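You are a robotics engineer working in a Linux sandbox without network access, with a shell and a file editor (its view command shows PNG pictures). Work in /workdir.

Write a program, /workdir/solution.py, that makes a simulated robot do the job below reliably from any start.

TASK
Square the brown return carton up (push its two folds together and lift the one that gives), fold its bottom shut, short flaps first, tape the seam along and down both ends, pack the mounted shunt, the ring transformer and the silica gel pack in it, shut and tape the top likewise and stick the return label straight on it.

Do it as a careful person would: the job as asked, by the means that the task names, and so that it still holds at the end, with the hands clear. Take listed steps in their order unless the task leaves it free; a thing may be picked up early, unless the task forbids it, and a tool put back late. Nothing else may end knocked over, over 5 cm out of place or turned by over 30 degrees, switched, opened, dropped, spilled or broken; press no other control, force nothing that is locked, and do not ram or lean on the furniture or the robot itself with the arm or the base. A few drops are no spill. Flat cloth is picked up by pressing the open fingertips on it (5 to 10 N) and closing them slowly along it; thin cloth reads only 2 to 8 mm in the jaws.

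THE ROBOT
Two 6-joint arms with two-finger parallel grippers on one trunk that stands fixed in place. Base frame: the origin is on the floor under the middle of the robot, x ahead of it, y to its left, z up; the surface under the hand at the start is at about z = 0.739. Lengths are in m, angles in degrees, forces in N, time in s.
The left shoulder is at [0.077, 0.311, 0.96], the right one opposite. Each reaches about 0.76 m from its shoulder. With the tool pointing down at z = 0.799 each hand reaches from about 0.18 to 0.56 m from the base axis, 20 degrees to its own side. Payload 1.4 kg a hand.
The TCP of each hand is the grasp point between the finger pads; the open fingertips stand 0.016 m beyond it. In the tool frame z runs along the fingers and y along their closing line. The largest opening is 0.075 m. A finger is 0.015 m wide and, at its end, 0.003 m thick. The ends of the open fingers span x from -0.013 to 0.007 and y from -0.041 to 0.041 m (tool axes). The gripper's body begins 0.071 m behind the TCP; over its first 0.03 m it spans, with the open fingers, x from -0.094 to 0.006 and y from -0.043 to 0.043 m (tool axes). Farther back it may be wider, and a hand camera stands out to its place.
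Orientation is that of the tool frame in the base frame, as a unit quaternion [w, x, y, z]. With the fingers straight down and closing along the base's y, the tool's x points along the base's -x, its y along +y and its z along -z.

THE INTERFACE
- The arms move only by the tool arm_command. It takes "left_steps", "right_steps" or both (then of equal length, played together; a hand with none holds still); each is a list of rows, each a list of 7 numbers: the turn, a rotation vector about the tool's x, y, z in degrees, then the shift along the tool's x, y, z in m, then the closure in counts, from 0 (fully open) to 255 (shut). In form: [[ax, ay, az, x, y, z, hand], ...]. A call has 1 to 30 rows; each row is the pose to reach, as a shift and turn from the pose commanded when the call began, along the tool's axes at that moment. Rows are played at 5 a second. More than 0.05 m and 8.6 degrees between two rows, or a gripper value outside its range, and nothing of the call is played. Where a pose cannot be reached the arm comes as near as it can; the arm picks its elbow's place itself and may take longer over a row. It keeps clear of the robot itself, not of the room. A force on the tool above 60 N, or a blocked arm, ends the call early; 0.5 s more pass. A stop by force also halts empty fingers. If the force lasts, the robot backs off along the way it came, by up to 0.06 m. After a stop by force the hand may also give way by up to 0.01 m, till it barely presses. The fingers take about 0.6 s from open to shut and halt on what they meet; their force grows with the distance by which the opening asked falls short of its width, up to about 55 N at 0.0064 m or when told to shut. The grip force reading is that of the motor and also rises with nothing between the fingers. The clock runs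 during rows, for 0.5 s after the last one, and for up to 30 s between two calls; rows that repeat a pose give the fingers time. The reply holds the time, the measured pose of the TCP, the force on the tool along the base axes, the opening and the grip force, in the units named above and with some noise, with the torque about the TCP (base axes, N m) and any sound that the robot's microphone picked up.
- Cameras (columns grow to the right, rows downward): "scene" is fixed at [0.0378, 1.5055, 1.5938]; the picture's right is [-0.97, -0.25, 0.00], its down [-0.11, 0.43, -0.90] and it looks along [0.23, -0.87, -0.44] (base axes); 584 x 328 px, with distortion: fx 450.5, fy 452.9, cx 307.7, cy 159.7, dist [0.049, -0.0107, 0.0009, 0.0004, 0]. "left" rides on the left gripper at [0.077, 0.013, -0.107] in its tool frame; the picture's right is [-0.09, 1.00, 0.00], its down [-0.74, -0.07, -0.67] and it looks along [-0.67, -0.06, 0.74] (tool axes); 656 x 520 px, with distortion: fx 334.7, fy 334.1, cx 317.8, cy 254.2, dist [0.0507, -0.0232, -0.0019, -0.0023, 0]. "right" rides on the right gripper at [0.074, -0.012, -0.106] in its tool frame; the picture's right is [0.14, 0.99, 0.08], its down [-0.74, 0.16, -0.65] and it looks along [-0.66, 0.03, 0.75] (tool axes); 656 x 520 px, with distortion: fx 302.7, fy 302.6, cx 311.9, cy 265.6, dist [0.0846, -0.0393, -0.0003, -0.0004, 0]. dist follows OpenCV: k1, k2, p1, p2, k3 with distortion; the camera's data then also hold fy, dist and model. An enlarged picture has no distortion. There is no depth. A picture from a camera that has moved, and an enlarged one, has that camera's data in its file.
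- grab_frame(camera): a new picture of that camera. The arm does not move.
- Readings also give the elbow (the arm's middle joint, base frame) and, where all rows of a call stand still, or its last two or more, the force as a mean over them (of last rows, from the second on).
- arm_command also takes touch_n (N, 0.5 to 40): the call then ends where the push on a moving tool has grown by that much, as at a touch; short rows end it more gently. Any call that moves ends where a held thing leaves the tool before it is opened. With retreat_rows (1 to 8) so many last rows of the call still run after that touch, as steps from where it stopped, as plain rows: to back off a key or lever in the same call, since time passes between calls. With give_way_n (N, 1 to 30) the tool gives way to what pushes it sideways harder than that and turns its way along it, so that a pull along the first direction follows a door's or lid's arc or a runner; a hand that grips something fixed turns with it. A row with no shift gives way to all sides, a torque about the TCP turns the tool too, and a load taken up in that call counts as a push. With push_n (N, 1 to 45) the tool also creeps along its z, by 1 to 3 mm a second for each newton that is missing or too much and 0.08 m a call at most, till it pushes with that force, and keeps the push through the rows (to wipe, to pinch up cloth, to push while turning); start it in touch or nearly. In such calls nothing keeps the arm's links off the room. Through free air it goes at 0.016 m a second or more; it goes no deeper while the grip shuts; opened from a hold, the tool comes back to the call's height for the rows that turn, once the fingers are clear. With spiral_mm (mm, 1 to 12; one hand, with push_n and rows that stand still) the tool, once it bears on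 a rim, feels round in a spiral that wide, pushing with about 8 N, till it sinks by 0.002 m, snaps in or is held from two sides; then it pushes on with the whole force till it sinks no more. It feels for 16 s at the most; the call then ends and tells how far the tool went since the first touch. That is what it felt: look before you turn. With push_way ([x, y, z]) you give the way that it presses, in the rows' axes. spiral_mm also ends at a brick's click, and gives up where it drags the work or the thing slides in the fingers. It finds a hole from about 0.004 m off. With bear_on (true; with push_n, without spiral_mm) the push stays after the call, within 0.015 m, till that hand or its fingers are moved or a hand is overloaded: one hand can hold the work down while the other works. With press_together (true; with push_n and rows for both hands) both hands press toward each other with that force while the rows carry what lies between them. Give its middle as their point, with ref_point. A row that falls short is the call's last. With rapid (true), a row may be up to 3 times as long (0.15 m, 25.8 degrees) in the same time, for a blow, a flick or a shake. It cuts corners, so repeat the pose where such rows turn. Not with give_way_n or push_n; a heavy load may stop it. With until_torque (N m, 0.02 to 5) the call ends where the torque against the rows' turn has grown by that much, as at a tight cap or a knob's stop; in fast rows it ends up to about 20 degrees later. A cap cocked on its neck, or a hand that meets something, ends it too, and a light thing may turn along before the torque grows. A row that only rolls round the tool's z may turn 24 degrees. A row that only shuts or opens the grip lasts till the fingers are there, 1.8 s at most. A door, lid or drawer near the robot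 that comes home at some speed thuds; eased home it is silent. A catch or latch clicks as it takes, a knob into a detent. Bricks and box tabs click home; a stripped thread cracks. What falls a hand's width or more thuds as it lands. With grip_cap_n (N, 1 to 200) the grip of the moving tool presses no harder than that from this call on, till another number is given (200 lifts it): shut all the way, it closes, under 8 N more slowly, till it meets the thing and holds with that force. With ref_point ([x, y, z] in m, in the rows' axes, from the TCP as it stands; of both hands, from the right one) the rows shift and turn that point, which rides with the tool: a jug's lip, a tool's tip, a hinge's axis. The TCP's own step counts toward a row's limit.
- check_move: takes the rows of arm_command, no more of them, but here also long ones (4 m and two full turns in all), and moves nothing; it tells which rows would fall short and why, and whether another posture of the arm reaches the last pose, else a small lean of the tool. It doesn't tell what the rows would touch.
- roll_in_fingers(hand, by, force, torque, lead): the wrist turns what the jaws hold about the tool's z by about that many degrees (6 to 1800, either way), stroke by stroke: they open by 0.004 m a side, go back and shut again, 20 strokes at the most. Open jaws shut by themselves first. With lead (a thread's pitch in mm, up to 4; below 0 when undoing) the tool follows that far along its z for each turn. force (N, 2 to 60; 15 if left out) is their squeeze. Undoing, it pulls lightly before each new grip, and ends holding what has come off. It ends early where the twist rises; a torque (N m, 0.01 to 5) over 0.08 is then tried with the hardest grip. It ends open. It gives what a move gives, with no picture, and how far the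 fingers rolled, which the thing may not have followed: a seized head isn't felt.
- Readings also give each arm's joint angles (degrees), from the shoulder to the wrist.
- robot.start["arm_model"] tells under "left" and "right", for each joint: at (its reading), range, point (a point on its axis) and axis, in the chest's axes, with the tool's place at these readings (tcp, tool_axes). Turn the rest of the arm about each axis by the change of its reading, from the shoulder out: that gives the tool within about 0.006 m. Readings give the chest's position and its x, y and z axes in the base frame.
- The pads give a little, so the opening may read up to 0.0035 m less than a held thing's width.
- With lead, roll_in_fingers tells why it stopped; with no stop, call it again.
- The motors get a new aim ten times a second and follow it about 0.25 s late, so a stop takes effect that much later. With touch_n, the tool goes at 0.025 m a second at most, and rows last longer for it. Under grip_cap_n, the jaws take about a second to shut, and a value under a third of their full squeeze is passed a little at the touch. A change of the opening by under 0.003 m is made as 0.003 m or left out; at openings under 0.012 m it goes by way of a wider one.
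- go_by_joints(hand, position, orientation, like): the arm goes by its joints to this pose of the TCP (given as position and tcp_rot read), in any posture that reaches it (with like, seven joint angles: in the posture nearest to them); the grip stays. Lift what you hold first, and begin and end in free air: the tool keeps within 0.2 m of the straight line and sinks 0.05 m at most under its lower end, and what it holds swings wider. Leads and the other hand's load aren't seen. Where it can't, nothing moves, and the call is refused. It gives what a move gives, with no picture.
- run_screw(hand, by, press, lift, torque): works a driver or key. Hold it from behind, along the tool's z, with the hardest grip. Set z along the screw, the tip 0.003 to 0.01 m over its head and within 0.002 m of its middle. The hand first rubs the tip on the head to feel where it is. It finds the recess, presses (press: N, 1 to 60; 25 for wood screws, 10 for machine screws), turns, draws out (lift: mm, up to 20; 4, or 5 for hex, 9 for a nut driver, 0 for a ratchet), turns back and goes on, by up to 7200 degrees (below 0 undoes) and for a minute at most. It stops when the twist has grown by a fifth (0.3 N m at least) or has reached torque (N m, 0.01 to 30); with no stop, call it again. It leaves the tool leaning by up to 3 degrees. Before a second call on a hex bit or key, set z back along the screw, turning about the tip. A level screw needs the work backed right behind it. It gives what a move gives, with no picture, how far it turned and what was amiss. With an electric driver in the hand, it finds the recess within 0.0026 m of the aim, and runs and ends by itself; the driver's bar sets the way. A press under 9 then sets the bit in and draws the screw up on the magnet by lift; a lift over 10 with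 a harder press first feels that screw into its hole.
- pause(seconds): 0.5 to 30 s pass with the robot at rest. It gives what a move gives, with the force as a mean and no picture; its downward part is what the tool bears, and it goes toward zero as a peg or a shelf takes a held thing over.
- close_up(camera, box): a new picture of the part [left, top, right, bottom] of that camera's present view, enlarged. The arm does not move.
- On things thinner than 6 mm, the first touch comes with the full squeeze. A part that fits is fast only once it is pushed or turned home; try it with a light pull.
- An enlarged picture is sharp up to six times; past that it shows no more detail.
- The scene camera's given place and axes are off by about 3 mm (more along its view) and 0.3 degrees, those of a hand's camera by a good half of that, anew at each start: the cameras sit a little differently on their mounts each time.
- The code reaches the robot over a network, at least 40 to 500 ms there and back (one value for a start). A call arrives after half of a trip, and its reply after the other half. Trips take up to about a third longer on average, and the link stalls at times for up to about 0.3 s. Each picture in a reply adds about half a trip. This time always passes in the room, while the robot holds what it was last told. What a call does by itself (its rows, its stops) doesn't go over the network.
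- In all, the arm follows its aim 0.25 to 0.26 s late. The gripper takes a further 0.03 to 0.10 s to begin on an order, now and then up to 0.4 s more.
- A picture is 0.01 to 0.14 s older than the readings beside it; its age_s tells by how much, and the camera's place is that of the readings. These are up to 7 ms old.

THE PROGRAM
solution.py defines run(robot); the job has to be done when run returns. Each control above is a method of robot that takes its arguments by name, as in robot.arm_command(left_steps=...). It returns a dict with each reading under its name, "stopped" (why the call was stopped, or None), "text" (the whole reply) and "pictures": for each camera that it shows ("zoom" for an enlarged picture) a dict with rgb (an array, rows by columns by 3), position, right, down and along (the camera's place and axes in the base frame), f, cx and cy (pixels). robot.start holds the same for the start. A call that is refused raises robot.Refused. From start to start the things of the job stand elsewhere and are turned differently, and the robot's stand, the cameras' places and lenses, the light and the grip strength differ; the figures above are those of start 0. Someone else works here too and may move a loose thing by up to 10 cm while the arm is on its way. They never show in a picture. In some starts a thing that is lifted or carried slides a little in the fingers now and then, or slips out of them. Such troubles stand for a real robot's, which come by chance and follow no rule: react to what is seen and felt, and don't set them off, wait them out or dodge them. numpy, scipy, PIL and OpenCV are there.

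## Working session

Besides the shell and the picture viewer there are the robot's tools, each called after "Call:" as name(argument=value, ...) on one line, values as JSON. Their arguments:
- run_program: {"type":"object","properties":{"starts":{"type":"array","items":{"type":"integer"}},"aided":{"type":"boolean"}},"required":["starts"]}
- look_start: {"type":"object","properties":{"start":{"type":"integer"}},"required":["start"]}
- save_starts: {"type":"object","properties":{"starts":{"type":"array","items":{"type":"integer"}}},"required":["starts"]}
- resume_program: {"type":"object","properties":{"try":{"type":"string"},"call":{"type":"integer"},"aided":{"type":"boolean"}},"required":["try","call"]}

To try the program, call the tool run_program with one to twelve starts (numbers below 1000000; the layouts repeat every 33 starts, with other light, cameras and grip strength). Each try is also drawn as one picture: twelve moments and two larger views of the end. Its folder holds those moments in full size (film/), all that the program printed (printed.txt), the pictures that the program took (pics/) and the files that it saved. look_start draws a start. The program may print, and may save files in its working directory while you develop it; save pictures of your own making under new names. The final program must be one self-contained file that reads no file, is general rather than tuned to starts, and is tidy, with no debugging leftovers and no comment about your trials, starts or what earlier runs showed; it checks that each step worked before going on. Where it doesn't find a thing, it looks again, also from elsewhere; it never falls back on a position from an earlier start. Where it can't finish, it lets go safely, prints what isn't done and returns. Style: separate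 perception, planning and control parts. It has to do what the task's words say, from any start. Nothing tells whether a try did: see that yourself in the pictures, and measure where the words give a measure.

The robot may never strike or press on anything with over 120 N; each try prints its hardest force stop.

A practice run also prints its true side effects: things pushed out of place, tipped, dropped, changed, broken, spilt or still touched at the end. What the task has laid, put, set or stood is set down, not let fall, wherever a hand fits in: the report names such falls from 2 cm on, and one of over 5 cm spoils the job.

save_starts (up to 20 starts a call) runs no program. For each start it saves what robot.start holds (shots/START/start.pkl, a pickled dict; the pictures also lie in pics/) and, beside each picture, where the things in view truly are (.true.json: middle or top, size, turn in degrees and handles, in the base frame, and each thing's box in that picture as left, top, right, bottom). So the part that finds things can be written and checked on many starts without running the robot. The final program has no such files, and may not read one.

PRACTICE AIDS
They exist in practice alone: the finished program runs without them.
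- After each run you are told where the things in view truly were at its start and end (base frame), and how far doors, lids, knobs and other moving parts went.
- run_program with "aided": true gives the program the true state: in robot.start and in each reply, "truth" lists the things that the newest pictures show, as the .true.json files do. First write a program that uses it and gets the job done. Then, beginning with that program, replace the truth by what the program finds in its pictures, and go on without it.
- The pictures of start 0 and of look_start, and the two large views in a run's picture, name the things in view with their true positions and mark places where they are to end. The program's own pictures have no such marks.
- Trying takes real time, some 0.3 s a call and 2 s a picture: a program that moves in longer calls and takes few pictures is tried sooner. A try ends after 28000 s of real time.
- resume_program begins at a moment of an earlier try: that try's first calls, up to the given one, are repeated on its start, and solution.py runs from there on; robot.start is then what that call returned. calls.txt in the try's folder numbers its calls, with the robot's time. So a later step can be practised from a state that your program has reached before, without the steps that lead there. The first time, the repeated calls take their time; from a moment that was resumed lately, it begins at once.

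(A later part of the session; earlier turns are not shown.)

```bash
cd /workdir && cat src/j_carton.py
```

```text
# ======================================================================== control: working on the carton

CARTON_WEIGHT = 1.3


def approach(cell, hand, pose, opening):
    """Bring a hand to the carton with its fingers this far apart."""
    cell.bot.grip(hand, closure(opening))
    cell.travel(hand, pose)
    cell.check_carton(hand)


def drag_flat(cell, target, force=4.0):
    bot, carton = cell.bot, cell.carton
    turn = wrap(heading(target.pose.R[:, 0]) - heading(carton.pose.R[:, 0]))
    share = min(1, 50 / max(abs(turn), 1))
    place = carton.middle + share * (target.middle - carton.middle)
    ways = plan_drag(cell, place, share * turn, force)
    for hand, way in ways.items():
        approach(cell, hand, way[0], 0)
    slide(cell, ways, force)
    cell.expect(carton.moved(carton.slide(place, share * turn)))


def lay_flat_ready(cell):
    """Make room, and slide the flat carton to where both hands can square it."""
    target = plan_flat_place(cell)
    for _ in range(5):
        clear_zone(cell, flat_zone(cell.carton, target) + work_zone(cell))
        near = norm(cell.carton.middle - target.middle) < 0.025 and cell.carton.pose.angle_to(target.pose) < 10
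        if near and squaring_margin(cell, cell.carton) > 4:
            return
        drag_flat(cell, target)
    raise Failure('the flat carton does not slide into place')


def pin_down(bot, stop, inward, force=11.0):
    """The left fingertip feels for the table, then gets on to the ledge by which the lower flap stands out, and bears on it."""
    def height_at(pose):
        bot.go('left', Step(pose, force=-0.6 * force * Z), pace=0.003, hold=2)
        return bot['left'].pose(TIP)[2]

    rise, depth = 0.0065, 0.02
    bot.settle('left', stop + rise * Z)
    table = height_at(stop)
    for _ in range(4):
        bot.go('left', Step(bot['left'].goal, force=0 * Z), bot['left'].goal + rise * Z, stop + rise * Z, pace=0.004)
        bot.settle('left', within=0.001)
        bot.go('left', stop + rise * Z + depth * inward, pace=0.003)
        step = height_at(stop + CARD * Z + depth * inward) - table
        if 0.4 * CARD < step < 1.65 * CARD:
            bot['left'].bearing = True
            bot.go('left', Step(bot['left'].goal, force=-force * Z))
            return
        rise, depth = (rise + 0.0015, depth + 0.005) if step < CARD else (rise - 0.002, depth)
    raise Failure('the fingertip does not find the lower flap')


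def open_walls(cell):
    """The left fingertip stops the carton while the right one pushes the far fold toward it and lifts it."""
    bot, carton = cell.bot, cell.carton
    stop, lifter = plan_squaring(carton)
    inward = carton.pose.R[:, 1]
    for hand, pose, opening in (('right', lifter, FULL_OPENING), ('left', stop, 0)):
        bot[hand].carry(point=TIP)
        approach(cell, hand, pose + 0.04 * Z, opening)
    pin_down(bot, stop, inward)
    pinned, cell.doubts = bot['left'].pose(TIP), [Carton(carton.pose, opening) for opening in (30, 60, 85)]
    bot.go('right', lifter, pace=0.006)
    bot.settle('right')
    for angles, pace, hold in (([1.3], .003, 2), (range(5, 21, 3), .004, 0), (range(23, 63, 3), .008, 0), (range(65, 141, 3), .009, 12)):
        if norm((bot['left'].pose(TIP) - pinned) / [0.02, 0.02, 0.003]) > 1:
            raise Failure('the carton slides away')
        bot.go('right', *fold_arc(carton, lifter, angles), pace=pace, hold=hold)
    bot.go('right', *fold_arc(carton, lifter, range(137, 66, -4)), pace=0.012)
    bot.go('left', Step(bot['left'].goal, force=0 * Z))
    bot['left'].bearing = False
    bot.move({'left': [bot['left'].goal - 0.04 * inward + 0.03 * Z], 'right': [bot['right'].goal + 0.02 * (Z + carton.pose.R[:, 0])]})
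    cell.expect(cell.doubts[-1])


def square_up(cell):
    if cell.carton.opening < 20:
        lay_flat_ready(cell)
        open_walls(cell)
    if cell.carton.opening < 65:
        raise Failure('the carton did not open')


def pinch(cell, hand, way, opening):
    """Take a flap between the fingers."""
    approach(cell, hand, way[0], opening)
    cell.bot.go(hand, way[1], pace=0.009)
    if cell.bot.grip(hand, SHUT) < 0.0012:
        raise Failure('the fingers missed the flap')


def lead_by_flaps(cell, ways, after, weight):
    """Pinch flaps, follow a way with each while bearing a weight, and let go. That should leave the carton as `after`."""
    bot, middle = cell.bot, cell.carton.middle
    cell.rest(*(hand for hand in HANDS if hand not in ways))
    for hand, way in ways.items():
        pinch(cell, hand, way, 0.042)
        bot[hand].carry(weight=weight / len(ways), middle=way[1].local(middle) * (len(ways) == 1))
    cell.doubts = [after]
    bot.move({hand: way[2:-2] for hand, way in ways.items()}, pace=0.012, hold=6)
    bot.move({hand: [way[-2]] for hand, way in ways.items()}, pace=0.006)
    for hand in ways:
        bot[hand].carry()
    bot.move({hand: [way[-2]] for hand, way in ways.items()})
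    for hand, way in ways.items():
        bot.grip(hand, closure(0.032))
        bot.go(hand, way[-1])
    cell.expect(after)


def tip_over(cell, force=5.0):
    bot, before = cell.bot, cell.carton
    plans, left, motion = plan_tip_over(cell, force)
    for hand, (way, pad) in plans.items():
        bot[hand].carry(point=pad)
        approach(cell, hand, way[0], FULL_OPENING)
    for hand, (way, _) in plans.items():
        bot.settle(hand, way[1] + 0.005 * SIDE[hand] * left)
    cell.doubts = [before.moved(motion).resting(cell.table)]
    for stages, share, pace in (([1], 0, .01), ([1], 1, .01), ([2], 1, .008), ([3, 4, 5, 6], 1, .012), ([7], 1, .006), ([7, 8], 0, .015)):
        bot.move({hand: [Step(way[k], force=-SIDE[hand] * share * force * left + 0.5 * Z * (1 < k < 5)) for k in stages]
                  for hand, (way, _) in plans.items()}, pace=pace)
    cell.expect(cell.doubts[0])


def set_up(cell, end, yaw):
    """Stand the carton on the work spot, with this end up and its seam at this heading."""
    place = cell.spot + SHIFTS[yaw]
    for _ in range(5):
        carton = cell.carton
        for arm in cell.bot.arms.values():
            arm.carry()
        if carton.upper_end is None:
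            lead_by_flaps(cell, *plan_stand_up(cell, end, place, (yaw, yaw - 10, yaw + 15, yaw + 30, yaw + 45, yaw + 60)), CARTON_WEIGHT)
        elif carton.upper_end != end:
            tip_over(cell)
        elif norm((carton.middle - place)[:2] * [1, 0.6 if yaw == ACROSS else 1]) > 0.027 or abs(wrap(heading(carton.pose.R[:, 0]) - yaw, 180)) > 6:
            lead_by_flaps(cell, *plan_turn(cell, place, yaw), CARTON_WEIGHT + sum(BUILDS[name].weight for name in cell.packed))
        else:
            return
    raise Failure('the carton does not stand where it should')


def bend(cell, hand, push, force):
    """Fold a flap with as much force as it turns out to need, crease it and let it come back. The other hand holds against."""
    bot, arm, holder = cell.bot, cell.bot[hand], cell.bot[OTHER[hand]]
    arm.carry(point=TIP)
    start = push.stages()[1][0]
    approach(cell, hand, start.pose, FULL_OPENING * (1 - start.grip / SHUT))
    held_at, held_goal, press, aim = holder.pose(TIP), holder.goal, holder.force, push.first + 15

    def go(*rows):
        steps = [push.step(*row) for row in rows]
        bot.move({hand: steps, holder.hand: [Step(held_goal, force=press - step.force * [1, 1, 0]) for step in steps]}, pace=0.008)

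    go((push.first,), (push.first + 3, 2.0, push.first), (aim, 0.8 * force, push.first + 5))
    for _ in range(20):
        angle, radius = push.read(arm, (holder.pose(TIP) - held_at) * [1, 1, 0])
        if angle > push.last - 7 or radius < 0.025 or force >= (16 if angle < 120 else 9):
            break
        force = float(np.clip(force + 0.13 * (aim - angle), 2, 16))
        aim = min(angle + 17, push.last)
        go(((angle + aim) / 2, force, angle), (aim, force, (angle + aim) / 2))
    bot.pause(4.0)
    go(*[(a, share * force, a) for a, share in zip(np.linspace(1, 0.55, 6) * aim, (.7, .5, .35, .2, 0, 0))])
    bot.go(hand, arm.goal + 0.03 * Z)


def fold_short_flaps(cell, end):
    """One hand holds the near long flap while the other folds; first the flap whose push squares the walls.

    Walls that can still give are locked beforehand, by a crease in that flap."""
    for _ in range(6):
        set_up(cell, end, ACROSS)
        carton = cell.carton
        first = (carton.side(-X, (0, 2)) + (1 if carton.opening < 90 else 3)) % 4
        sides = [side for side in (first, 4 - first) if carton.upper_flaps()[side] < 70]
        if not sides:
            return
        if carton.can_shear() and carton.upper_flaps()[1::2].max() < 18:
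            lead_by_flaps(cell, *plan_creasing(cell, first), -2.0)
            continue
        hand, push, way = plan_short_flap(cell, sides[0])
        pinch(cell, OTHER[hand], way, 0.04)
        cell.bot[OTHER[hand]].carry(point=way[1].local(push.hinge + 0.04 * Z))
        bend(cell, hand, push, 5.0)
        cell.bot[OTHER[hand]].carry()
        cell.bot.grip(OTHER[hand], closure(0.035))
        cell.bot.go(OTHER[hand], way[0])
        cell.expect(Carton(carton.pose, 88, carton.folded(sides[:1], 88).flaps))
    raise Failure('the short flaps do not stay folded')


def fold_long_flaps(cell, end):
    """One hand backs the opposite wall while the other folds; first the far flap."""
    for _ in range(4):
        if cell.carton.standing_sides():
            set_up(cell, end, ASLANT)
        carton = cell.carton
        far = carton.side(X + Y, (0, 2))
        sides = [side for side in (far, 2 - far) if carton.upper_flaps()[side] < 42]
        if not sides:
            return
        hand, push, way = plan_long_flap(cell, sides[0])
        approach(cell, OTHER[hand], way[0], LONG_FLAP_OPENINGS[OTHER[hand]])
        cell.bot.settle(OTHER[hand], way[1])
        cell.bot.go(OTHER[hand], way[2])
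        bend(cell, hand, push, 6.0)
        cell.bot.go(OTHER[hand], Step(way[1], force=0 * Z), way[0])
        cell.expect(carton.folded(sides[:1], 52))
    raise Failure('the long flaps do not stay folded')


def hold_shut(cell, force=15.0):
    bot = cell.bot
    opening = np.clip(WIDTH + 0.03 - 2 * FLAP * sind(cell.carton.upper_flaps()[::2].min()), 0.06, FULL_OPENING)
    bot['left'].carry(point=TIP)
    way = plan_hold(cell, opening, force)
    approach(cell, 'left', way[0], opening)
    bot.settle('left')
    for pose, share in ((way[1], 0.3), (way[2], 0.7), (way[2], 1)):
        bot.go('left', Step(pose, force=-share * force * Z), pace=0.006)
    if bot['left'].pose.p[2] > way[2].p[2] + 0.015:
        raise Failure('the flaps do not go down')
    cell.carton, cell.doubts = cell.carton.folded(range(4), 90), [cell.carton]


class Taping:
    """Guides the gun's roller in the seam's frame, while the left hand holds against its push."""

    def __init__(self, cell, gun):
        self.cell, self.bot, self.gun = cell, cell.bot, gun
        self.seam, self.offset, self.force = seam_of(cell.carton), np.zeros(3), 0.0

    def roller(self):
        return self.seam.local(self.bot['right'].pose(self.bot['right'].point))

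    def roll(self, x, z, tilt, way=np.zeros(3), tries=3):
        """Go to a place, pressing one way; with more than one try, correct what is left across that way."""
        left, free = self.bot['left'], way == 0
        force = self.force * self.seam.R @ way
        for _ in range(tries):
            ways = {'right': [Step(self.seam * (gun_at(x, z, tilt) + self.offset * free) * self.gun.grip, force=force)]}
            if norm((left.force + force)[:2]) > 0.1:
                ways['left'] = [Step(left.goal, force=left.force * Z - force * [1, 1, 0])]
            self.bot.move(ways, pace=0.005)
            error = ([x, 0, z] - self.roller()) * free
            if norm(error) < 0.004 or tries == 1:
                break
            self.offset = np.clip(self.offset + 0.7 * error, -0.02, 0.02)
        check_hold(self.cell, self.gun)

    def press(self, x, z, tilt, way):
        """Press harder and harder till the tape is heard to come off the roll."""
        self.bot.sounds = ''
        for self.force in (5.0, 6.5, 8.0):
            self.roll(x, z, tilt, way, 1)
            if 'rip' in self.bot.sounds:
                break
        self.force += 1

    def round_edge(self, *places):
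        """The roller eases off and goes round an edge in the air."""
        self.roll(*places[0], tries=1)
        self.offset = np.zeros(3)
        for place in places[1:]:
            self.roll(*place, tries=3 if place is places[-1] else 1)

    def up_the_wall(self):
        self.cell.travel('right', self.seam * gun_at(-.155, -.05, 0) * self.gun.grip)
        self.roll(-.133, -TAPE_DOWN, 0)
        self.press(-.125, -TAPE_DOWN, 0, X)
        self.roll(-.125, -.014, 0, X)
        self.round_edge((-.126, -.014, 0), (-.132, .018, 0), (-.1, .016, 0))
        self.press(-.1, .011, 0, -Z)
        self.roll(-.04, .011, 0, -Z, 1)

    def along_the_seam(self):
        """The height at which the roller bears also shows how far the gun has slid in the fingers."""
        self.roll(.06, .011, 20, -Z)
        self.roll(.098, .011, 20, -Z)
        self.seam += np.clip(self.roller()[2] - 0.0125, -0.015, 0.015) * Z

    def down_the_wall(self):
        self.round_edge((.098, .012, 20), (.11, .022, FAR_TILT), (.136, .018, FAR_TILT), (.132, -.016, FAR_TILT))
        self.press(.125, -.016, FAR_TILT, -X)
        self.roll(.125, -TAPE_DOWN, FAR_TILT, -X)

    def cut(self):
        self.bot.sounds = ''
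        for tilt in (41, 36, 31, 26, 21):
            self.roll(.125, -TAPE_DOWN, tilt, -X, 1)
            if 'snap' in self.bot.sounds:
                break
        self.roll(.125, -TAPE_DOWN, 36, tries=1)
        self.roll(.15, -.05, 40, tries=1)


def lift_off(cell, hand, shift):
    cell.bot.go(hand, Step(cell.bot[hand].goal, force=0 * Z), cell.bot[hand].goal + shift)


def steady(cell, pose, force=13.0):
    """The left fingertip holds the carton down."""
    cell.travel('left', pose + 0.04 * Z)
    cell.bot.go('left', pose + 0.005 * Z)
    cell.bot.settle('left')
    cell.bot.go('left', Step(pose, force=-3 * Z), Step(pose, force=-force * Z))


def is_taped(cell):
    """Tell whether the flaps are shut and no bare stretch shows along the seam or down its ends."""
    views = cell.see_carton()
    seam, along = seam_of(cell.carton), np.linspace(-1, 1, 12)
    stretches = [('right', vectors(0.1 * along, 0, 0.001), Z)]
    stretches += [(hand, vectors(s * (LENGTH / 2 + CARD), 0, 0.012 * along - 0.024), [s, 0, 0.6]) for hand, s in SIDE.items()]
    for hand, points, way in stretches:
        share = taped_share(views, cell.carton, seam(points), seam.R[:, 1])
        for _ in range(2):
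            if share is None or share < 0.7:
                views.append(cell.watch(hand, seam(points[-1]), 0.27, seam.R @ way))
                share = taped_share(views, cell.carton, seam(points), seam.R[:, 1])
        if share is not None and share < 0.7:
            return False
    return cell.carton.upper_flaps()[::2].min() > 78


def tape_seam(cell):
    bot, gun = cell.bot, cell.things[GUN]
    grips = Grips(gun)
    fetch(cell, gun, grips, taping_scores(grips))
    hold_shut(cell)
    taping = Taping(cell, gun)
    steadying = plan_steady(cell, taping.seam, gun.grip, 13.0)
    taping.up_the_wall()
    lift_off(cell, 'left', taping.seam.R @ [0.04, 0, 0.04])
    bot.grip('left', SHUT)
    cell.rest('left')
    taping.along_the_seam()
    steady(cell, steadying)
    taping.down_the_wall()
    taping.cut()
    lift_off(cell, 'left', 0.04 * Z)
    cell.rest('left')
    put(cell, gun, plan_putting(cell, gun))
    if not is_taped(cell):
        raise Failure('the tape does not cover the seam')
```

```bash
cd /workdir && cat src/e_planning.py src/h_workcell.py
```

```text
# ======================================================================== planning: clearance and ways

ROBOT_BODY = Boxes.between([-.1, -.5, .825], [.155, .5, .895]) + Boxes.between([-.2, -.07, 0], [.03, .07, 1.8])


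class Space:
    """What one arm, with what it holds, has to keep clear of."""

    def __init__(self, model, tool_balls, obstacles, other_balls):
        self.model, self.tool_balls = model, tool_balls
        self.obstacles, self.other_balls = obstacles + ROBOT_BODY, other_balls

    def clearance(self, q):
        centres, radii = arm_balls(self.model, np.atleast_2d(q), self.tool_balls)
        gap = (self.obstacles.distance(centres) - radii).min(1)
        if self.other_balls is not None:
            others, other_radii = self.other_balls
            square = (centres ** 2).sum(2)[..., None] + (others ** 2).sum(1) - 2 * centres @ others.T
            gap = np.minimum(gap, (np.sqrt(np.maximum(square, 0)) - radii[:, None] - other_radii).min((1, 2)) - 0.01)
        return gap

    def find_way(self, start, goal, margin=0.025):
        """Joint angles along a free way: straight if that is free, else by two growing trees."""
        ends = np.array([start, goal])
        end_gaps = np.minimum(self.clearance(ends) - 0.003, margin)

        def free(a, b):
            q = np.linspace(a, b, int(np.abs(b - a).max() / 2.5) + 2)
            from_ends = np.abs(q[:, None] - ends).max(2)
            return np.all(self.clearance(q) >= np.minimum((end_gaps + 0.0012 * np.maximum(from_ends - 2, 0)).min(1), margin))

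        if free(start, goal):
            return [start, goal]
        rng = np.random.default_rng(0)
        low = np.maximum(ends.min(0) - [30, 50, 50, 50, 40, 40], JOINT_LOW + [3, 3, 15, 3, 12, 3])
        high = np.minimum(ends.max(0) + [30, 20, 30, 50, 40, 40], JOINT_HIGH - [3, 3, 12, 3, 12, 3])
        trees = [[[start]], [[goal]]]
        for k in range(700):
            grown, other = trees[k % 2], trees[1 - k % 2]
            target = rng.uniform(low, high)
            branch = min(grown, key=lambda b: norm(b[-1] - target))
            node = branch[-1] + (target - branch[-1]) * min(1, rng.uniform(10, 60) / norm(target - branch[-1]))
            if not free(branch[-1], node):
                continue
            grown.append(branch + [node])
            meeting = min(other, key=lambda b: norm(b[-1] - node))
            if free(node, meeting[-1]):
                way = grown[-1] + meeting[::-1]
                return shorten(way if k % 2 == 0 else way[::-1], free, rng)
        if margin > 0.01:
            return self.find_way(start, goal, margin - 0.008)
        raise Failure('no free way for the %s arm' % self.model.hand)


def shorten(way, free, rng):
    for _ in range(30):
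        if len(way) < 3:
            break
        i, j = sorted(rng.choice(len(way) - 1, 2, replace=False))
        a, b = (way[k] + rng.choice([rng.uniform(), end]) * (way[k + 1] - way[k]) for k, end in ((i, 0), (j, 1)))
        if free(a, b):
            way = way[:i + 1] + [a, b] + way[j + 1:]
            way = [q for k, q in enumerate(way) if k == 0 or norm(q - way[k - 1]) > 1e-6]
    return way


def varied_postures(postures, start, count, spares):
    """Some of these postures that differ most, in a handy order, and a few more to spare."""
    chosen, tour = [np.argmin(norm(postures - start))], [start]
    while len(chosen) < count + spares:
        chosen.append(np.argmax(norm((postures[:, None] - postures[chosen]) * [2, 1.5, 1.5, 1, 1, .6]).min(1)))
    first = chosen[:count]
    while first:
        tour.append(postures[first.pop(np.argmin(norm(postures[first] - tour[-1])))])
    return tour[1:] + list(postures[chosen[count:]])


def ball_gaps(a, b):
    """Least distance between two sets of balls, for any leading indices."""
    square = (a[0] ** 2).sum(-1)[..., None] + (b[0] ** 2).sum(-1)[..., None, :] - 2 * a[0] @ np.swapaxes(b[0], -1, -2)
    return (np.sqrt(np.maximum(square, 0)) - a[1][:, None] - b[1]).min((-1, -2))


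def merit(value, enough):
    """Up to 1 for a margin that is large enough, and far below 0 for one that is used up."""
    return np.minimum(value / enough, 1) + 3 * np.minimum(value / enough - 0.2, 0)


class Options:
    """The best of many ways (n x m poses) that one hand could take.

    The whole arm keeps clear of `room`. All of it but the last `bare` metres of the fingers keeps clear of `work`,
    which is given once or for each of the m stages. `forces` are those that the tool is to exert at the stages.
    `index`, `score` and `ways` list the best ones; `scores` rates all, with minus infinity for those that won't do."""

    def __init__(self, arm, ways, room, work=Boxes(), cost=0.0, opening=0.0, forces=np.zeros(3), bare=0.035, keep=50, least=0):
        q = arm.model.joints(ways)
        asked = q + arm.twist(q, np.asarray(forces), arm.point) + arm.twist(q, arm.weight * Z, arm.middle)
        jump = np.abs(np.diff(q, axis=1, prepend=q[:, :1])).max(2)
        margin = np.min([joint_margin(q), joint_margin(asked), 75 - jump], (0, 2))
        score = merit(margin, 15) - cost
        best = np.argsort(-score)[:max(1, min(15 * keep, (margin > 0).sum()))]
        tool = np.vstack([gripper_balls(opening), arm.load_balls])
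        centres, radii = arm_balls(arm.model, q[best], tool)
        counted = np.ones(len(radii), bool)
        counted[:len(tool)] = tool[:, 2] < TIP[2] - bare
        counted[len(tool) - len(arm.load_balls):len(tool)] = bare == 0
        stages = [work] * q.shape[1] if isinstance(work, Boxes) else work
        work_gap = np.min([(w.distance(centres[:, k, counted]) - radii[counted]).min(1) for k, w in enumerate(stages)], 0)
        room_gap = ((room + ROBOT_BODY).distance(centres) - radii).min((1, 2))
        score = score[best] + 2 * merit(room_gap, 0.025) + 2 * merit(work_gap, 0.012)
        self.scores = np.full(len(q), -np.inf)
        self.scores[best] = np.where((margin[best] > least) & (np.minimum(room_gap, work_gap) > -0.002), score, -np.inf)
        kept = np.argsort(-score)[:keep]
        self.index, self.score, self.ways = best[kept], score[kept], ways[best[kept]]
        self.margins = np.column_stack([margin[self.index], 1e3 * room_gap[kept], 1e3 * work_gap[kept]])
        self.true = centres[kept], radii
        self.told = arm_balls(arm.model.as_read(), asked[self.index], gripper_balls(opening))

    @classmethod
    def staying(cls, arm, forces=np.zeros((1, 3))):
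        return cls(arm, Pose.row([arm.goal] * len(forces))[None], Boxes(), opening=arm.opening, forces=arm.force + forces)

    def beside(self, other, enough):
        """The best pair of ways for both hands: its score and its rank among the options of each hand."""
        gaps = np.array([np.minimum(ball_gaps((self.true[0][k], self.true[1]), other.true),
                                    ball_gaps((self.told[0][k], self.told[1]), other.told) - 0.01).min(1)
                         for k in range(len(self.index))])
        score = self.score[:, None] + other.score + 2 * merit(gaps, enough)
        i, j = np.unravel_index(score.argmax(), score.shape)
        self.gap = gaps[i, j]
        return score[i, j], i, j



# ======================================================================== control: getting about and looking round

UNSEEN = (Boxes.between([.2, -1, 0], [1.2, 1, .8]) + Boxes.between([.68, -1, 0], [1.2, 1, 1.03])
          + Boxes.between([.15, -1, 0], [1.2, -.5, 2]))
REST = np.array([-17.0, -3, 95, 84, 90, -17])


class Workcell:
    """The robot, with what it knows of the things around it."""

    def __init__(self, robot):
        self.bot, self.things, self.carton, self.packed = Control(robot), {}, None, {}
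        self.table, self.fixed, self.doubts = 0.74, UNSEEN, []
        self.desk = self.half_width = self.spot = self.lying_spot = None
        self.rng = np.random.default_rng(1)

    def lay_out(self, desk, half_width, leaflet):
        """Note the table, what stands beside and on it, and the spots where the carton is worked on."""
        self.desk, self.half_width = desk, half_width
        sides = Boxes.between([-.2, -2, -1], [1, -half_width - .01, 2]) + Boxes.between([.3, half_width, -1], [1, 2, 2])
        self.fixed = sides.at(desk) + LEAFLET.at(leaflet)
        edge = desk.p @ desk.R[:, 0] / desk.R[0, 0]
        self.spot, self.lying_spot = (np.array([x + max(0, edge - 0.33), 0, self.table]) for x in (0.43, 0.47))

    def table_box(self):
        return Boxes.between([-1, -2, 0], [2, 2, self.table])

    def off_table(self):
        return (Boxes.between([-1, -2, -1], [0, 2, 1]) + Boxes.between([-1, self.half_width, -1], [1, 2, 1])).at(self.desk)

    def contents(self):
        return sum(self.packed.values(), Boxes()).at(self.carton.pose)

    def room(self, *ignore):
        parts = {name: thing.boxes() for name, thing in self.things.items() if thing.grip is None}
        parts.update(table=self.table_box(), carton=self.carton.panels if self.carton else Boxes())
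        return sum((boxes for name, boxes in parts.items() if name not in ignore), self.fixed)

    def space(self, hand, alone=False):
        arm = self.bot[hand]
        return Space(arm.model, arm.tool_balls(), self.room(), None if alone else self.bot[OTHER[hand]].keep_out())

    def travel(self, hand, pose):
        goal = self.bot[hand].model.joints([pose])[0]
        if joint_margin(goal) < -6:
            raise Failure('a pose is out of the %s arm\'s reach' % hand)
        self.take_posture(hand, goal)

    def take_posture(self, hand, goal):
        """Go to these joint angles by a free way. The other arm makes room if it is idle."""
        arm, other = self.bot[hand], self.bot[OTHER[hand]]
        arm.idle = False
        line = arm_balls(arm.model, np.linspace(arm.q, goal, 12)[2:], arm.tool_balls())
        if other.idle and ball_gaps(line, other.balls()).min() < 0.06:
            self.rest(other.hand)
        self.bot.follow(hand, self.space(hand).find_way(arm.q, goal))

    def rest(self, *hands):
        for hand in hands:
            if norm(self.bot[hand].aim - REST) > 2:
                self.take_posture(hand, REST)
            self.bot[hand].idle = True

    def outlooks(self, hand, target, distances, lowest, tilts):
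        """Joint angles at which this hand's camera has a free view of a point, its lines of sight and their tilts."""
        model, other = self.bot[hand].model, self.bot[OTHER[hand]]
        limits = np.transpose([(0, 360), (lowest, 90), distances, (0, 360), tilts])
        around, up, far, spin, tilt = self.rng.uniform(*limits, (5000, 5)).T
        toward = rot(Z, around) @ rot(Y, -up)
        lines = far[:, None] * toward[..., 0]
        q = model.joints(Pose(target + lines, toward @ frame(-X, x=Y) @ rot(Z, spin) @ rot(X, -tilt)) * model.mount.inverse())
        good = np.flatnonzero(joint_margin(q) > 6)
        good = good[self.space(hand, alone=other.idle).clearance(q[good]) > 0.04]
        if self.carton and norm((target - self.carton.middle)[:2]) > 0.15:
            good = good[self.carton.panels.distance(target + np.linspace(0.2 * lines[good], lines[good], 12)).min(0) > 0.04]
        if not len(good):
            raise Failure('the %s camera cannot get a view' % hand)
        return q[good], lines[good], tilt[good]

    def watch(self, hand, target, distance, way=Z):
        """A picture of a point, taken as nearly as is handy from this distance and direction."""
        arm = self.bot[hand]
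        q, lines, tilt = self.outlooks(hand, target, (0.85 * distance, 1.3 * distance), 25, (14, 25))
        fitness = unit(lines) @ unit(way) - np.abs(norm(lines) - distance) + tilt / 150 - norm(q - arm.q) / 1500
        self.take_posture(hand, q[fitness.argmax()])
        arm.idle = True
        return self.bot.look(hand)

    def find_flat(self):
        """Look for the flat carton, from one side after the other."""
        near = np.array([0.45, 0.03, self.table])
        for hand, way in itertools.product(HANDS, (Z, Z - 0.5 * X, Z + 0.5 * Y)):
            self.rest(OTHER[hand])
            view = self.watch(hand, near, 0.47, way)
            pose = find_flat_carton(view, self.table, near)
            if pose is not None:
                self.carton = Carton(pose)
                return
            card = view.on_plane(np.argwhere(view.card * view.free > 0.8)[::9, ::-1], self.table)
            card = card[norm(card - near) < 0.35]
            near = np.median(card, 0) if len(card) > 200 else near
        raise Failure('the carton was not found')

    def calibrate(self, count=7):
        """Find the arms' and cameras' errors from pictures of the flat carton in many postures. Gives those pictures."""
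        calibration, views = self.bot.calibration, []
        calibration.sightings = []
        for hand in HANDS:
            self.rest(OTHER[hand])
            views.append(self.watch(hand, self.carton.middle, 0.47))
            self.bot.hues[hand] = views[-1].grey, views[-1].tint
            for q in varied_postures(self.outlooks(hand, self.carton.middle, (0.3, 0.4), 35, (12, 18))[0], self.bot[hand].q, count, 4):
                self.take_posture(hand, q)
                views.append(self.bot.look(hand))
                if calibration.sight(views[-1], self.carton.pose):
                    self.carton = Carton(calibration.solve(self.carton.pose))
                if calibration.count(hand) == count:
                    break
            if calibration.count(hand) < count - 1:
                raise Failure('the pictures of the flat carton disagree')
        self.table = self.carton.pose.p[2] - CARD / 2
        for view in views:
            view.pose = calibration.camera(view.camera, view.joints)
        return views

    def survey(self):
        """Find the carton, the robot's own errors, the table and all loose things."""
        for hand in HANDS:
            self.bot.anchor(hand)
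            self.bot.grip(hand, SHUT)
        self.things, self.carton, self.bot.hues, self.fixed = {}, None, {}, UNSEEN
        self.find_flat()
        views = self.calibrate()
        for hand in ('right', 'left'):
            views += [self.watch(hand, self.carton.middle * [0, 1, 1] + [x, y * SIDE[hand], 0], 0.42)
                      for x, y in ((0.58, 0.3), (0.46, 0.45))]
            self.rest(hand)
        desk, half_width = find_table(views, np.array([*self.carton.middle[:2], self.table]))
        self.lay_out(desk, half_width, find_leaflet(views, desk))
        for name in (GUN, LABEL) + GOODS:
            self.things[name] = self.search(name, views)

    def search(self, name, views=()):
        """Find a thing on its side of the table, with more pictures from elsewhere as long as it doesn't show."""
        hand, views = BUILDS[name].hand, list(views)
        middle, taken = self.desk([0.25, 0.33 * SIDE[hand], 0]), self.room(name, 'table')
        for x, y in ((0, 0), (0.18, -0.2), (0.15, 0.12), (-0.1, 0.12), (-0.1, -0.2), (0.1, -0.1), (0, 0)):
            sighting = find_thing(name, views, self.table, middle, 0.36, taken)
            near = sighting.pose.p if sighting else middle + [x, y * SIDE[hand], 0]
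            views.append(self.watch(hand, near, 0.3 if sighting else 0.38))
            sighting = find_thing(name, views[-1:], self.table, near, 0.03 if sighting else 0.25, taken)
            if sighting:
                return Thing(name, sighting.pose, sighting.scale)
        raise Failure('the %s was not found' % name)

    def see(self, thing):
        """Find a thing anew."""
        view = self.watch(thing.hand, thing.pose.p, 0.32)
        sighting = find_thing(thing.name, [view], self.table, thing.pose.p, 0.14, self.room(thing.name, 'table'))
        thing.pose, thing.lost = (sighting or self.search(thing.name)).pose, False

    def glance(self, thing):
        """Tell from where the hand is whether a thing still lies in its place, and note that more exactly."""
        sighting = confirm_thing(thing, self.bot.look(thing.hand))
        if sighting is None or norm(sighting.pose.p - thing.pose.p) > 0.02 or sighting.pose.angle_to(thing.pose) > 15:
            return False
        thing.pose = sighting.pose
        return True

    def find_inside(self, thing):
        """Tell whether a thing shows on the floor of the open carton, and note where."""
        floor, looks = carton_floor(self), PACKED_SHUNT if thing.name == SHUNT else thing.name
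        for x, y in (SLOTS[thing.name], (-0.04, 0), (0.04, 0)):
            view = self.watch(thing.hand, floor([x, y, 0.02]), 0.38, floor.R @ [-x, -y, 0.25])
            sighting = find_thing(looks, [view], floor.p[2], floor.p, 0.1)
            if sighting:
                thing.pose = sighting.pose
                return True
        return False

    def note_packed(self, thing):
        self.packed[thing.name] = self.things.pop(thing.name).boxes().at(self.carton.pose.inverse())

    def carton_view(self, hand):
        target = np.array([*self.carton.middle[:2], self.carton.panels.corners()[..., 2].max() - 0.05])
        return self.watch(hand, target, 0.42, [-0.25, 0.65 * SIDE[hand], 0.72])

    def see_carton(self):
        """Fit the carton's state to new pictures, and give those. It may have slid, or be in one of the states in `doubts`."""
        for _ in range(3):
            views, guesses = [self.carton_view(hand) for hand in HANDS], [self.carton] + self.doubts
            carton, share = locate_carton(views, guesses)
            if share > 0.45 and norm((carton.middle - self.carton.middle)[:2]) < 0.09:
                self.carton, self.doubts = carton, []
                return views
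            self.carton, *self.doubts = [carton] * int(share > 0.45) + [g.moved(g.slide(carton.middle, 0.0)) for g in guesses]
        raise Failure('the carton was not found')

    def expect(self, carton):
        """Look at the carton after work that should have left it in this state."""
        self.carton, self.doubts = carton, [self.carton] + [doubt for doubt in self.doubts if doubt is not carton]
        return self.see_carton()

    def check_carton(self, hand):
        """Make sure from where a hand is that the carton is still in its place."""
        carton, fit = fit_carton([self.bot.look(hand)], self.carton, 0.008, 2.0, 3.0)
        if fit.count > 30 and (fit.share < 0.3 or norm(carton.middle - self.carton.middle) > 0.018):
            raise Failure('the carton has moved')
```

```bash
cd /workdir && sed -n 1,330p src/f_plans.py
```

```text
# ======================================================================== planning: the moves of the job

DOWN = frame(-Z, x=-X)
ACROSS, ASLANT, PACKING = -90.0, -28.0, -126.0
SHIFTS = {ACROSS: np.zeros(3), ASLANT: np.array([0.03, -0.04, 0]), PACKING: np.array([-0.005, 0.03, 0])}
LABEL_LANE = Boxes.between([-.06, -.2, -.075], [.06, 0, 0])


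def tips(points, R, sink=0.003):
    """Tool poses whose fingertips reach a little beyond these points."""
    return Pose(points, R) * Pose(sink * Z - TIP)


def best_of(plans, what):
    """Of several (options, ...) the one with the best way."""
    plan = max(plans, key=lambda p: p[0].score[0])
    if plan[0].margins[0, 0] < -3:
        raise Failure('no arm can ' + what)
    return plan


def best_pair(options, enough=0.03):
    """For each hand the rank of the way that goes best with the other hand's."""
    _, right, left = options['right'].beside(options['left'], enough)
    return {'left': left, 'right': right}


class Grips:
    """The tool poses with which a thing can be taken. Askew jaws turn it as they close, to the pose `held`.

    The first `square` grips are not askew; the others repeat these in the same order."""

    def __init__(self, thing):
        build = thing.build
        self.askew, lean, side, turn, shift = grid((0, -15, 15, -30, 30), range(-45, 31, 5), (0, 180), build.turns, build.shifts)
        spot = build.spot * thing.scale + vectors(shift, 0, 0.007 * np.abs(sind(lean)))
        self.held, self.taken = (tips(spot, rot(Z, side + turn + a) @ rot(Y, -lean) @ frame(-Z, x=X), 0) for a in (0, self.askew))
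        self.opening, self.square = min(thing.width() + 0.035, FULL_OPENING), (self.askew == 0).sum()
        self.cost = np.abs(self.askew) / 20 + np.abs(lean) / 100 + np.abs(turn - turn.mean()) / 100 + 10 * np.abs(shift)
        self.possible = thing.width() / cosd(self.askew) + 0.03 * np.abs(sind(self.askew)) < self.opening - 0.008
        self.possible &= (self.askew == 0) | (len(build.turns) == 1)
        for poses, opening in ((self.taken, self.opening), (self.held, thing.width())):
            balls = gripper_balls(opening)
            self.possible &= (build.boxes[1:].distance(poses[:, None](balls[:, :3]) / thing.scale) - balls[:, 3]).min(1) > -0.003


def reach_options(cell, thing, poses, opening, cost=0.0):
    """Ways straight down to tool poses at the table."""
    return Options(cell.bot[thing.hand], Pose.row([poses + 0.07 * Z, poses]), cell.room(thing.name, 'table'),
                   cell.table_box(), cost, opening, bare=0.03, keep=60, least=3)


def grip_scores(cell, thing, grips):
    """How good each grip is where the thing lies now."""
    scores = reach_options(cell, thing, thing.pose * grips.taken, grips.opening, grips.cost).scores
    return np.where(grips.possible & (scores + grips.cost > 2), scores, -np.inf)


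def upright_scores(grips):
    return np.where(grips.possible & (grips.askew == 0) & (grips.held.R[:, 2, 2] < -0.9), 5 - grips.cost, -np.inf)


def work_zone(cell):
    """The room that the carton needs while it is stood up, turned and tipped."""
    return sum((Boxes(cell.spot + 0.02 * X, rot(Z, yaw), [.17, .075, .3]) for yaw in (0, 45, 90, 135)),
               Boxes(cell.spot + SHIFTS[ASLANT], rot(Z, ASLANT), [.19, .1, .3]))


def plan_parking(cell, thing, grips, now, wanted, zone):
    """A grip for now and a free place outside a zone from where one of the wanted grips can follow."""
    arm, balls = cell.bot[thing.hand], thing.balls()
    x, y, yaw = grid(np.arange(0.06, 0.46, 0.025), np.arange(-0.55, 0.54, 0.025), range(0, 360, 15))
    places = cell.desk * Pose(vectors(x, y, LOOKS[thing.name].level), rot(Z, yaw))
    places = places[norm((places.p - arm_base(thing.hand))[:, :2]) < 0.62]
    centres = places[:, None](balls[:, :3])
    gap, spare = ((boxes.distance(centres) - balls[:, 3]).min(1) for boxes in (
        cell.room(thing.name, 'table') + zone, work_zone(cell) + LABEL_LANE.at(cell.things[LABEL].pose)))
    places, spare, gap = (a[gap > 0.008] for a in (places, spare, gap))
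    if not len(gap) or not np.isfinite(wanted.max()):
        raise Failure('there is no free place for the ' + thing.name)

    def best_grips(scores):
        some = np.flatnonzero(np.isfinite(scores))
        some = some[np.argsort(-scores[some])]
        some = some[np.sort(np.unique(some % grips.square, return_index=True)[1])[:40]]
        margin = joint_margin(arm.model.joints(places[:, None] * grips.held[some] + 0.03 * Z))
        total = scores[some] + 2 * merit(margin, 25)
        return some[total.argmax(1)], total.max(1)

    (first, a), (second, b) = best_grips(now), best_grips(wanted)
    score = a + b + merit(gap, 0.04) + 2 * ramp(spare, -0.02, 0.01) - 2 * norm(places.p - thing.pose.p)
    few = np.argsort(-score)[:900]
    score = score[few] + sum(reach_options(cell, thing, places[few] * grips.held[k[few]], grips.opening).scores
                             for k in (first, second))
    if not np.isfinite(score.max()):
        raise Failure('the %s cannot be set down within reach' % thing.name)
    return first[few[score.argmax()]], places[few[score.argmax()]]


def plan_putting(cell, thing):
    """A free place for a thing that is held."""
    grips = Grips(thing)
    same = np.where(norm(grips.held.p - thing.grip.p) + norm(grips.held.R - thing.grip.R).sum(1) < 1e-6, 0, -np.inf)
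    return plan_parking(cell, thing, grips, same, same, work_zone(cell))[1]


def plan_return(cell, thing, grips):
    """How well each grip can lay a thing back about where it was found, and the place for each."""
    x, y, turn = grid((0, -.02, .02), (0, -.02, .02), (0, -18, 18))
    places = Pose(thing.home.p + vectors(x, y, 0), rot(Z, turn) @ thing.home.R)
    scores = np.array([grip_scores(cell, Thing(thing.name, place), grips)
                       - 100 * in_zone(Thing(thing.name, place), cell.room(thing.name, 'table')) for place in places])
    scores = np.where((grips.askew == 0) & (scores > -50), scores - (np.hypot(x, y) / 0.02 + np.abs(turn) / 18)[:, None], -np.inf)
    if not np.isfinite(scores.max()):
        raise Failure('the place of the %s cannot be reached' % thing.name)
    return np.resize(scores.max(0)[:grips.square], len(grips.cost)), places[np.resize(scores.argmax(0)[:grips.square], len(grips.cost))]


def plan_retreat(cell, hand):
    """A pose a little way off from where a hand is, with as much room as can be had."""
    arm = cell.bot[hand]
    poses = arm.pose + 0.05 * unit(vectors(*grid((-1, 0, 1), (-1, 0, 1), (0.01, 1, 2))) - arm.pose.R[:, 2])
    q = arm.model.joints(poses)
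    return poses[np.argmax(cell.space(hand).clearance(q) + np.minimum(joint_margin(q), 0))]


def plan_slide(cell, hand, shift, force):
    """A fingertip comes down on the shut carton and slides it."""
    top = seam_of(cell.carton).p + 0.003 * Z
    veer, lean, spin = grid((-20, 0, 20), range(0, 76, 5), range(0, 360, 30))
    tip = tips(top, rot(Z, heading(top - arm_base(hand)) + veer) @ rot(Y, -lean) @ DOWN @ rot(Z, spin))
    cell.bot[hand].carry(point=TIP)
    options = Options(cell.bot[hand], Pose.row([tip + 0.04 * Z, tip, tip + shift, tip + shift + 0.04 * Z]), cell.room('carton'),
                      cost=lean / 200, forces=np.outer([0, 1, 1, 0], -force * Z))
    return best_of([(options,)], 'slide the carton')[0].ways[0]


def plan_pull(cell, thing, force):
    """The upper finger's pad, which grips better than the table, draws a far thing nearer by its top.

    The lower finger stays in front of it. Gives the way and the fingers' opening."""
    box, balls, drop = thing.boxes(), thing.balls(), LOOKS[thing.name].top - 0.005
    veer, drift, lean, finger = grid(range(-30, 31, 10), (-30, 0, 30), range(35, 71, 5), (1, -1))
    facing = rot(Z, heading(box.C[0] - arm_base(thing.hand)) + veer)
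    x, y, _ = np.moveaxis((thing.pose(balls[:, :3]) - box.C[0]) @ facing, 2, 0)
    spare = (balls[:, 3] + 0.005) ** 2 - y ** 2
    front = np.where(spare > 0, x + 0.006 - np.sqrt(np.abs(spare)), 0).min(1)
    opening, shift = drop / sind(lean), -0.1 * (facing @ rot(Z, drift))[..., 0]
    pose = Pose(box.C[0] + (box.H[0, 2] - drop) * Z + front[:, None] * facing[..., 0],
                facing @ rot(Y, -lean) @ frame(-Z, y=X) @ rot(Z, 90 - 90 * finger)) * Pose(np.outer(finger * opening / 2, Y) - TIP)
    ways = Pose.row([pose + 0.015 * Z - 0.04 * pose.R[..., 2], pose + 0.003 * Z, pose + shift, pose + 1.2 * shift + 0.04 * Z])
    free = (cell.room(thing.name, 'table') + cell.off_table()).distance(box.C[0] + np.linspace(0.5 * shift, shift, 3)).min(0)
    cell.bot[thing.hand].carry(point=TIP)
    options = Options(cell.bot[thing.hand], ways, cell.room(thing.name, 'table'), cell.table_box(),
                      lean / 30 + np.abs(drift) / 60 - 2 * merit(free, 0.08), 0.03, np.outer([0, 1, 1, 0], -force * Z), bare=0.03)
    return best_of([(options,)], 'reach the ' + thing.name)[0].ways[0], opening[options.index[0]]


def squaring_margin(cell, carton):
    """Degrees that the arms have to spare for squaring the flat carton where it lies."""
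    stop, lifter = plan_squaring(carton)
    ways = {'left': [stop, stop + 0.04 * Z], 'right': [lifter + 0.04 * Z] + fold_arc(carton, lifter, (2, 50, 100, 140))}
    return min(joint_margin(cell.bot[hand].model.joints(way)).min() for hand, way in ways.items())


def plan_flat_place(cell):
    """The flat carton where both hands can square it, with as little as possible in the way."""
    carton, plans = cell.carton, []
    for x, y, yaw in zip(*grid((0, 0.02), (0.03, 0.06, 0.09, 0.12), range(-105, -69, 5))):
        target = Carton(Pose([cell.lying_spot[0] + x, y, carton.pose.p[2]], rot(Z, yaw)))
        zone = flat_zone(carton, target)
        cost = norm(target.middle - carton.middle) / 0.1 + carton.pose.angle_to(target.pose) / 40
        cost += sum((5 if t.name == LABEL else 1) * in_zone(t, zone) for t in cell.things.values())
        rim = target.panels.corners()
        cost += 100 * max(0, 0.005 - cell.desk.local(rim)[..., 0].min()) + 100 * max(0, 0.02 - cell.fixed.distance(rim).min())
        plans.append((cost - 5 * merit(squaring_margin(cell, target), 12), target))
    return min(plans, key=lambda p: p[0])[1]


def flat_zone(carton, target):
    """What the flat carton sweeps on its way, and the room for the hand that lifts its fold."""
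    turn = wrap(heading(target.pose.R[:, 0]) - heading(carton.pose.R[:, 0]))
    sheet = Boxes.between([-.11, -.13, -.01], [.26, .13, .1]).at(carton.pose)
    return sum((sheet.at(carton.slide(carton.middle + s * (target.middle - carton.middle), s * turn))
                for s in np.linspace(0, 1, 9)), Boxes.between([.26, -.1, -.01], [.34, .05, .1]).at(target.pose))


def in_zone(thing, zone):
    boxes = thing.boxes()
    rims = np.linspace(boxes.corners(), np.roll(boxes.corners(), 3, 1), 7)
    return zone.distance(rims).min() < 0.003


def plan_drag(cell, place, turn, force):
    """Ways for two fingertips that press on the flat carton's flaps and slide it."""
    carton, options = cell.carton, {}
    motions = [carton.slide(carton.middle + s * (place - carton.middle), s * turn) for s in np.linspace(0, 1, 5)]
    for hand in HANDS:
        x, y, lean, way, spin = grid((0.09, 0.13), (-0.09, 0.09), (0, 15, 30), range(0, 360, 60), range(0, 360, 45))
        tip = carton.pose * tips(vectors(0.075 - SIDE[hand] * x, y, 0.01), rot(Z, way) @ rot(Y, lean) @ rot(Z, spin) @ DOWN)
        ways = Pose.row([tip + 0.04 * Z] + [m * tip for m in motions] + [motions[-1] * tip + 0.04 * Z])
        cell.bot[hand].carry(point=TIP)
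        options[hand] = Options(cell.bot[hand], ways, cell.room('carton', 'table'), cost=lean / 60 - 3 * x,
                                forces=np.outer([0, 1, 1, 1, 1, 1, 0], -force * Z))
    return {hand: options[hand].ways[rank] for hand, rank in best_pair(options).items()}


def plan_squaring(carton):
    """The left fingertip on the table before the ledge of the lower flap, and the right one before the fold that gives."""
    pose = carton.pose
    stop = pose * tips([-.005, -.144, -.0005], frame(cosd(59) * Y - sind(59) * Z, x=-X), 0)
    axes = frame(-cosd(32) * X - sind(32) * Z, x=-Y)
    return stop, pose * tips([.27, -.028, .003], axes, 0) * Pose(np.sign(axes[2, 1]) * FULL_OPENING / 2 * Y)


def fold_arc(carton, lifter, angles):
    """The finger reaches under the fold, deepest at first, and goes round with it."""
    return [lifter + carton.pose.R @ [WIDTH * (cosd(a) - 1) - 0.013 - 0.008 * ramp(a, 60, 20), 0, WIDTH * (sind(a) - sind(2))]
            for a in angles]


def plan_stand_up(cell, end, place, yaws):
    """A pinch on the uppermost flap of the lying carton that rolls this end to the top."""
    carton, panels, plans = cell.carton, cell.carton.panels, []
    flap = 4 + 4 * end + panels.C[4 + 4 * end:8 + 4 * end, 2].argmax()
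    inward = carton.pose.R[:, 1] * (1 - 2 * end)
    start = Pose(carton.middle, frame(Z, x=inward))
    local, shares = panels.at(start.inverse()), np.linspace(0, 1, 8)
    spin, dip, slant, along = grid((0, 180), (0, 10, 20), range(-60, 61, 15), (-.03, 0, .03))
    pinches = [Pose(local.C[flap] + vectors(-.018, along, 0),
                    rot(Z, slant) @ rot(Y, dip * max(0, 1 - 3 * s)) @ frame(X, y=Z) @ rot(Z, spin)) for s in shares]
    for hand, yaw in itertools.product(HANDS, yaws):
        turn = wrap(yaw - heading(inward) - 90 * (flap % 2 == 0), 180)
        way = [carton.slide(start.p + s * (place - start.p), turn * s * s) * start * Pose(R=rot(Y, 90 * s)) for s in shares]
        way = [w + (cell.table + 0.015 * (0 < s < 1) - local.at(w).corners()[..., 2].min()) * Z for w, s in zip(way, shares)]
        tool = [w * pinch for w, pinch in zip(way, pinches)]
        cost = dip / 60 + np.abs(slant) / 240 + 8 * np.abs(along) + abs(yaw - yaws[0]) / 100
        options = Options(cell.bot[hand], Pose.row([tool[0] - 0.045 * inward] + tool + [tool[-1] + 0.045 * Z]),
                          cell.room('carton'), cost=cost, opening=0.04)
        plans.append((options, hand, way[-1] * start.inverse()))
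    options, hand, motion = best_of(plans, 'stand the carton up')
    return {hand: options.ways[0]}, carton.moved(motion)


def flap_pinches(carton, side, alongs):
    """Tool poses that pinch a standing flap from above, their lean and place along it, and the other panels."""
    flap = 4 + 4 * carton.upper_end + side
    up = carton.panels.R[flap, :, 1] * (2 * carton.upper_end - 1)
    right = np.cross(Z, carton.outward(side))
    spin, lean, along = grid((0, 180), range(-60, 61, 10), alongs)
    across = np.cross(up, right)
    poses = Pose(carton.panels.C[flap] + 0.018 * up + np.outer(along, right), rot(across, lean) @ frame(-up, y=across) @ rot(Z, spin))
    return poses, lean, along, carton.panels[np.arange(12) != flap]


def plan_turn(cell, place, yaw):
    """Pinches on standing long flaps that lift the carton to a place and heading.

    The packed carton takes both hands, and they go only half the way of a wide turn."""
    carton, options = cell.carton, {}
    turn = wrap(yaw - heading(carton.pose.R[:, 0]), 180)
    shares = np.linspace(0, 0.5 if cell.packed and abs(turn) > 48 else 1, 5)
    motions = [carton.slide(carton.middle + s * (place - carton.middle), s * turn) for s in shares]
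    for hand, side in itertools.product(HANDS, carton.standing_sides()):
        pinch, lean, along, others = flap_pinches(carton, side, (-.06, -.03, 0, .03, .06))
        ways = Pose.row([pinch + 0.045 * Z, pinch] + [m * pinch + 0.02 * Z for m in motions] + [motions[-1] * pinch + z * Z for z in (0, 0.045)])
        options[hand, side] = Options(cell.bot[hand], ways, cell.room('carton'), [others] * 2 + [others.at(m) for m in motions + motions[-1:] * 2],
                                      np.abs(lean) / 200 + (10 if cell.packed else 3) * np.abs(along), 0.04, bare=0)
    if cell.packed and len(options) == 4:
        pair = max(({'left': options['left', side], 'right': options['right', 2 - side]} for side in (0, 2)),
                   key=lambda pair: pair['right'].beside(pair['left'], 0.03)[0])
        return {hand: pair[hand].ways[rank] for hand, rank in best_pair(pair).items()}, carton.moved(motions[-1])
    best, hand = best_of([(some, hand) for (hand, _), some in options.items()], 'turn the carton')
    return {hand: best.ways[0]}, carton.moved(motions[-1])


def plan_creasing(cell, side):
    """A pinch on a short flap that squares the walls and bends the flap till it stays between the long ones."""
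    carton = cell.carton
    states = [carton, carton.folded([side], 12)] + [carton.sheared(92).folded([side], angle) for angle in (15, 35, 55, 29)]
    poses, leans, alongs, others = zip(*(flap_pinches(state, side, (-.035, -.02, 0, .02, .035)) for state in states))
    ways = Pose.row([poses[0] + 0.045 * Z, *poses, poses[-1] + 0.045 * (cosd(29) * Z - sind(29) * states[-1].outward(side))])
    best, hand = best_of([(Options(cell.bot[hand], ways, cell.room('carton'), [others[0], *others, others[-1]],
                                   np.abs(leans[0]) / 100 + 3 * np.abs(alongs[0]), 0.035, bare=0), hand) for hand in HANDS], 'crease the flap')
    return {hand: best.ways[0]}, states[-1].sheared(85)


class Push:
    """Fingertips that fold one of the upper flaps inward, as far as `last` degrees.

    While the flap is still steep, one of them stands farther off by `spread`, which keeps the walls square.
    A short flap that takes much force is also pushed aside, which frees its corner from the wall."""

    def __init__(self, carton, side, last, opening, spread=np.zeros(3), run_up=0.03):
        self.hinge, self.out = carton.panels.C[side] + HALF_HEIGHT[side % 2] * Z, carton.outward(side)
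        self.first, self.last, self.opening, self.spread = carton.upper_flaps()[side], last, opening, spread
        self.inset, self.downward = (0, 0) if side % 2 else (0.012, 18 if carton.upper_flaps()[2 - side] > 40 else 30)
        self.aside = 0.45 * carton.outward(side - 1) if side % 2 and carton.can_shear() and not spread.any() else np.zeros(3)
        if opening:
            spin, *self.leans, tilt = grid((0, 180), range(-10, 61, 5), range(-25, 50, 5), [0])
        else:
            spin, *self.leans, tilt = grid(range(0, 360, 30), range(0, 51, 10), range(0, 41, 10), range(-45, 46, 15))
        self.axes = rot(self.out, tilt) @ frame(-Z, x=self.out) @ rot(Z, spin)
        self.carton, self.side, self.run_up = carton, side, run_up

    def normal(self, angle):
        return sind(angle) * Z + cosd(angle) * self.out

    def step(self, angle, force=0.0, force_angle=0.0, gap=0.006):
        point = self.hinge + (0.06 - self.inset * angle / 90) * self.normal(angle + 90) + gap * self.normal(angle)
        lean, spread = self.leans[0] + (self.leans[1] - self.leans[0]) * angle / self.last, self.spread * ramp(angle, 60, 20)
        return Step(tips(point + spread / 3, rot(np.cross(Z, self.out), lean) @ self.axes), closure(self.opening + norm(spread)),
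                    max(force - 4, 0) * self.aside - force * self.normal(max(force_angle, self.downward * ramp(force, 2, 6))))

    def stages(self):
        angles = np.linspace(self.first, self.last, 6)
        return [self.first, *angles], [self.step(self.first, gap=self.run_up)] + [self.step(a, 6.5, a) for a in angles]

    def options(self, cell, hand):
        angles, steps = self.stages()
        cell.bot[hand].carry(point=TIP)
        return Options(cell.bot[hand], Pose.row([s.pose for s in steps]), cell.room('carton'),
                       [self.carton.folded([self.side], a).panels for a in angles], np.abs(np.subtract(*self.leans)) / 200,
                       self.opening + norm(self.spread), np.array([s.force for s in steps]))

    def choose(self, index):
        self.axes, self.leans = self.axes[index], [lean[index] for lean in self.leans]

    def read(self, arm, drift):
        """The flap's angle, and how far from its hinge the fingertips are."""
```

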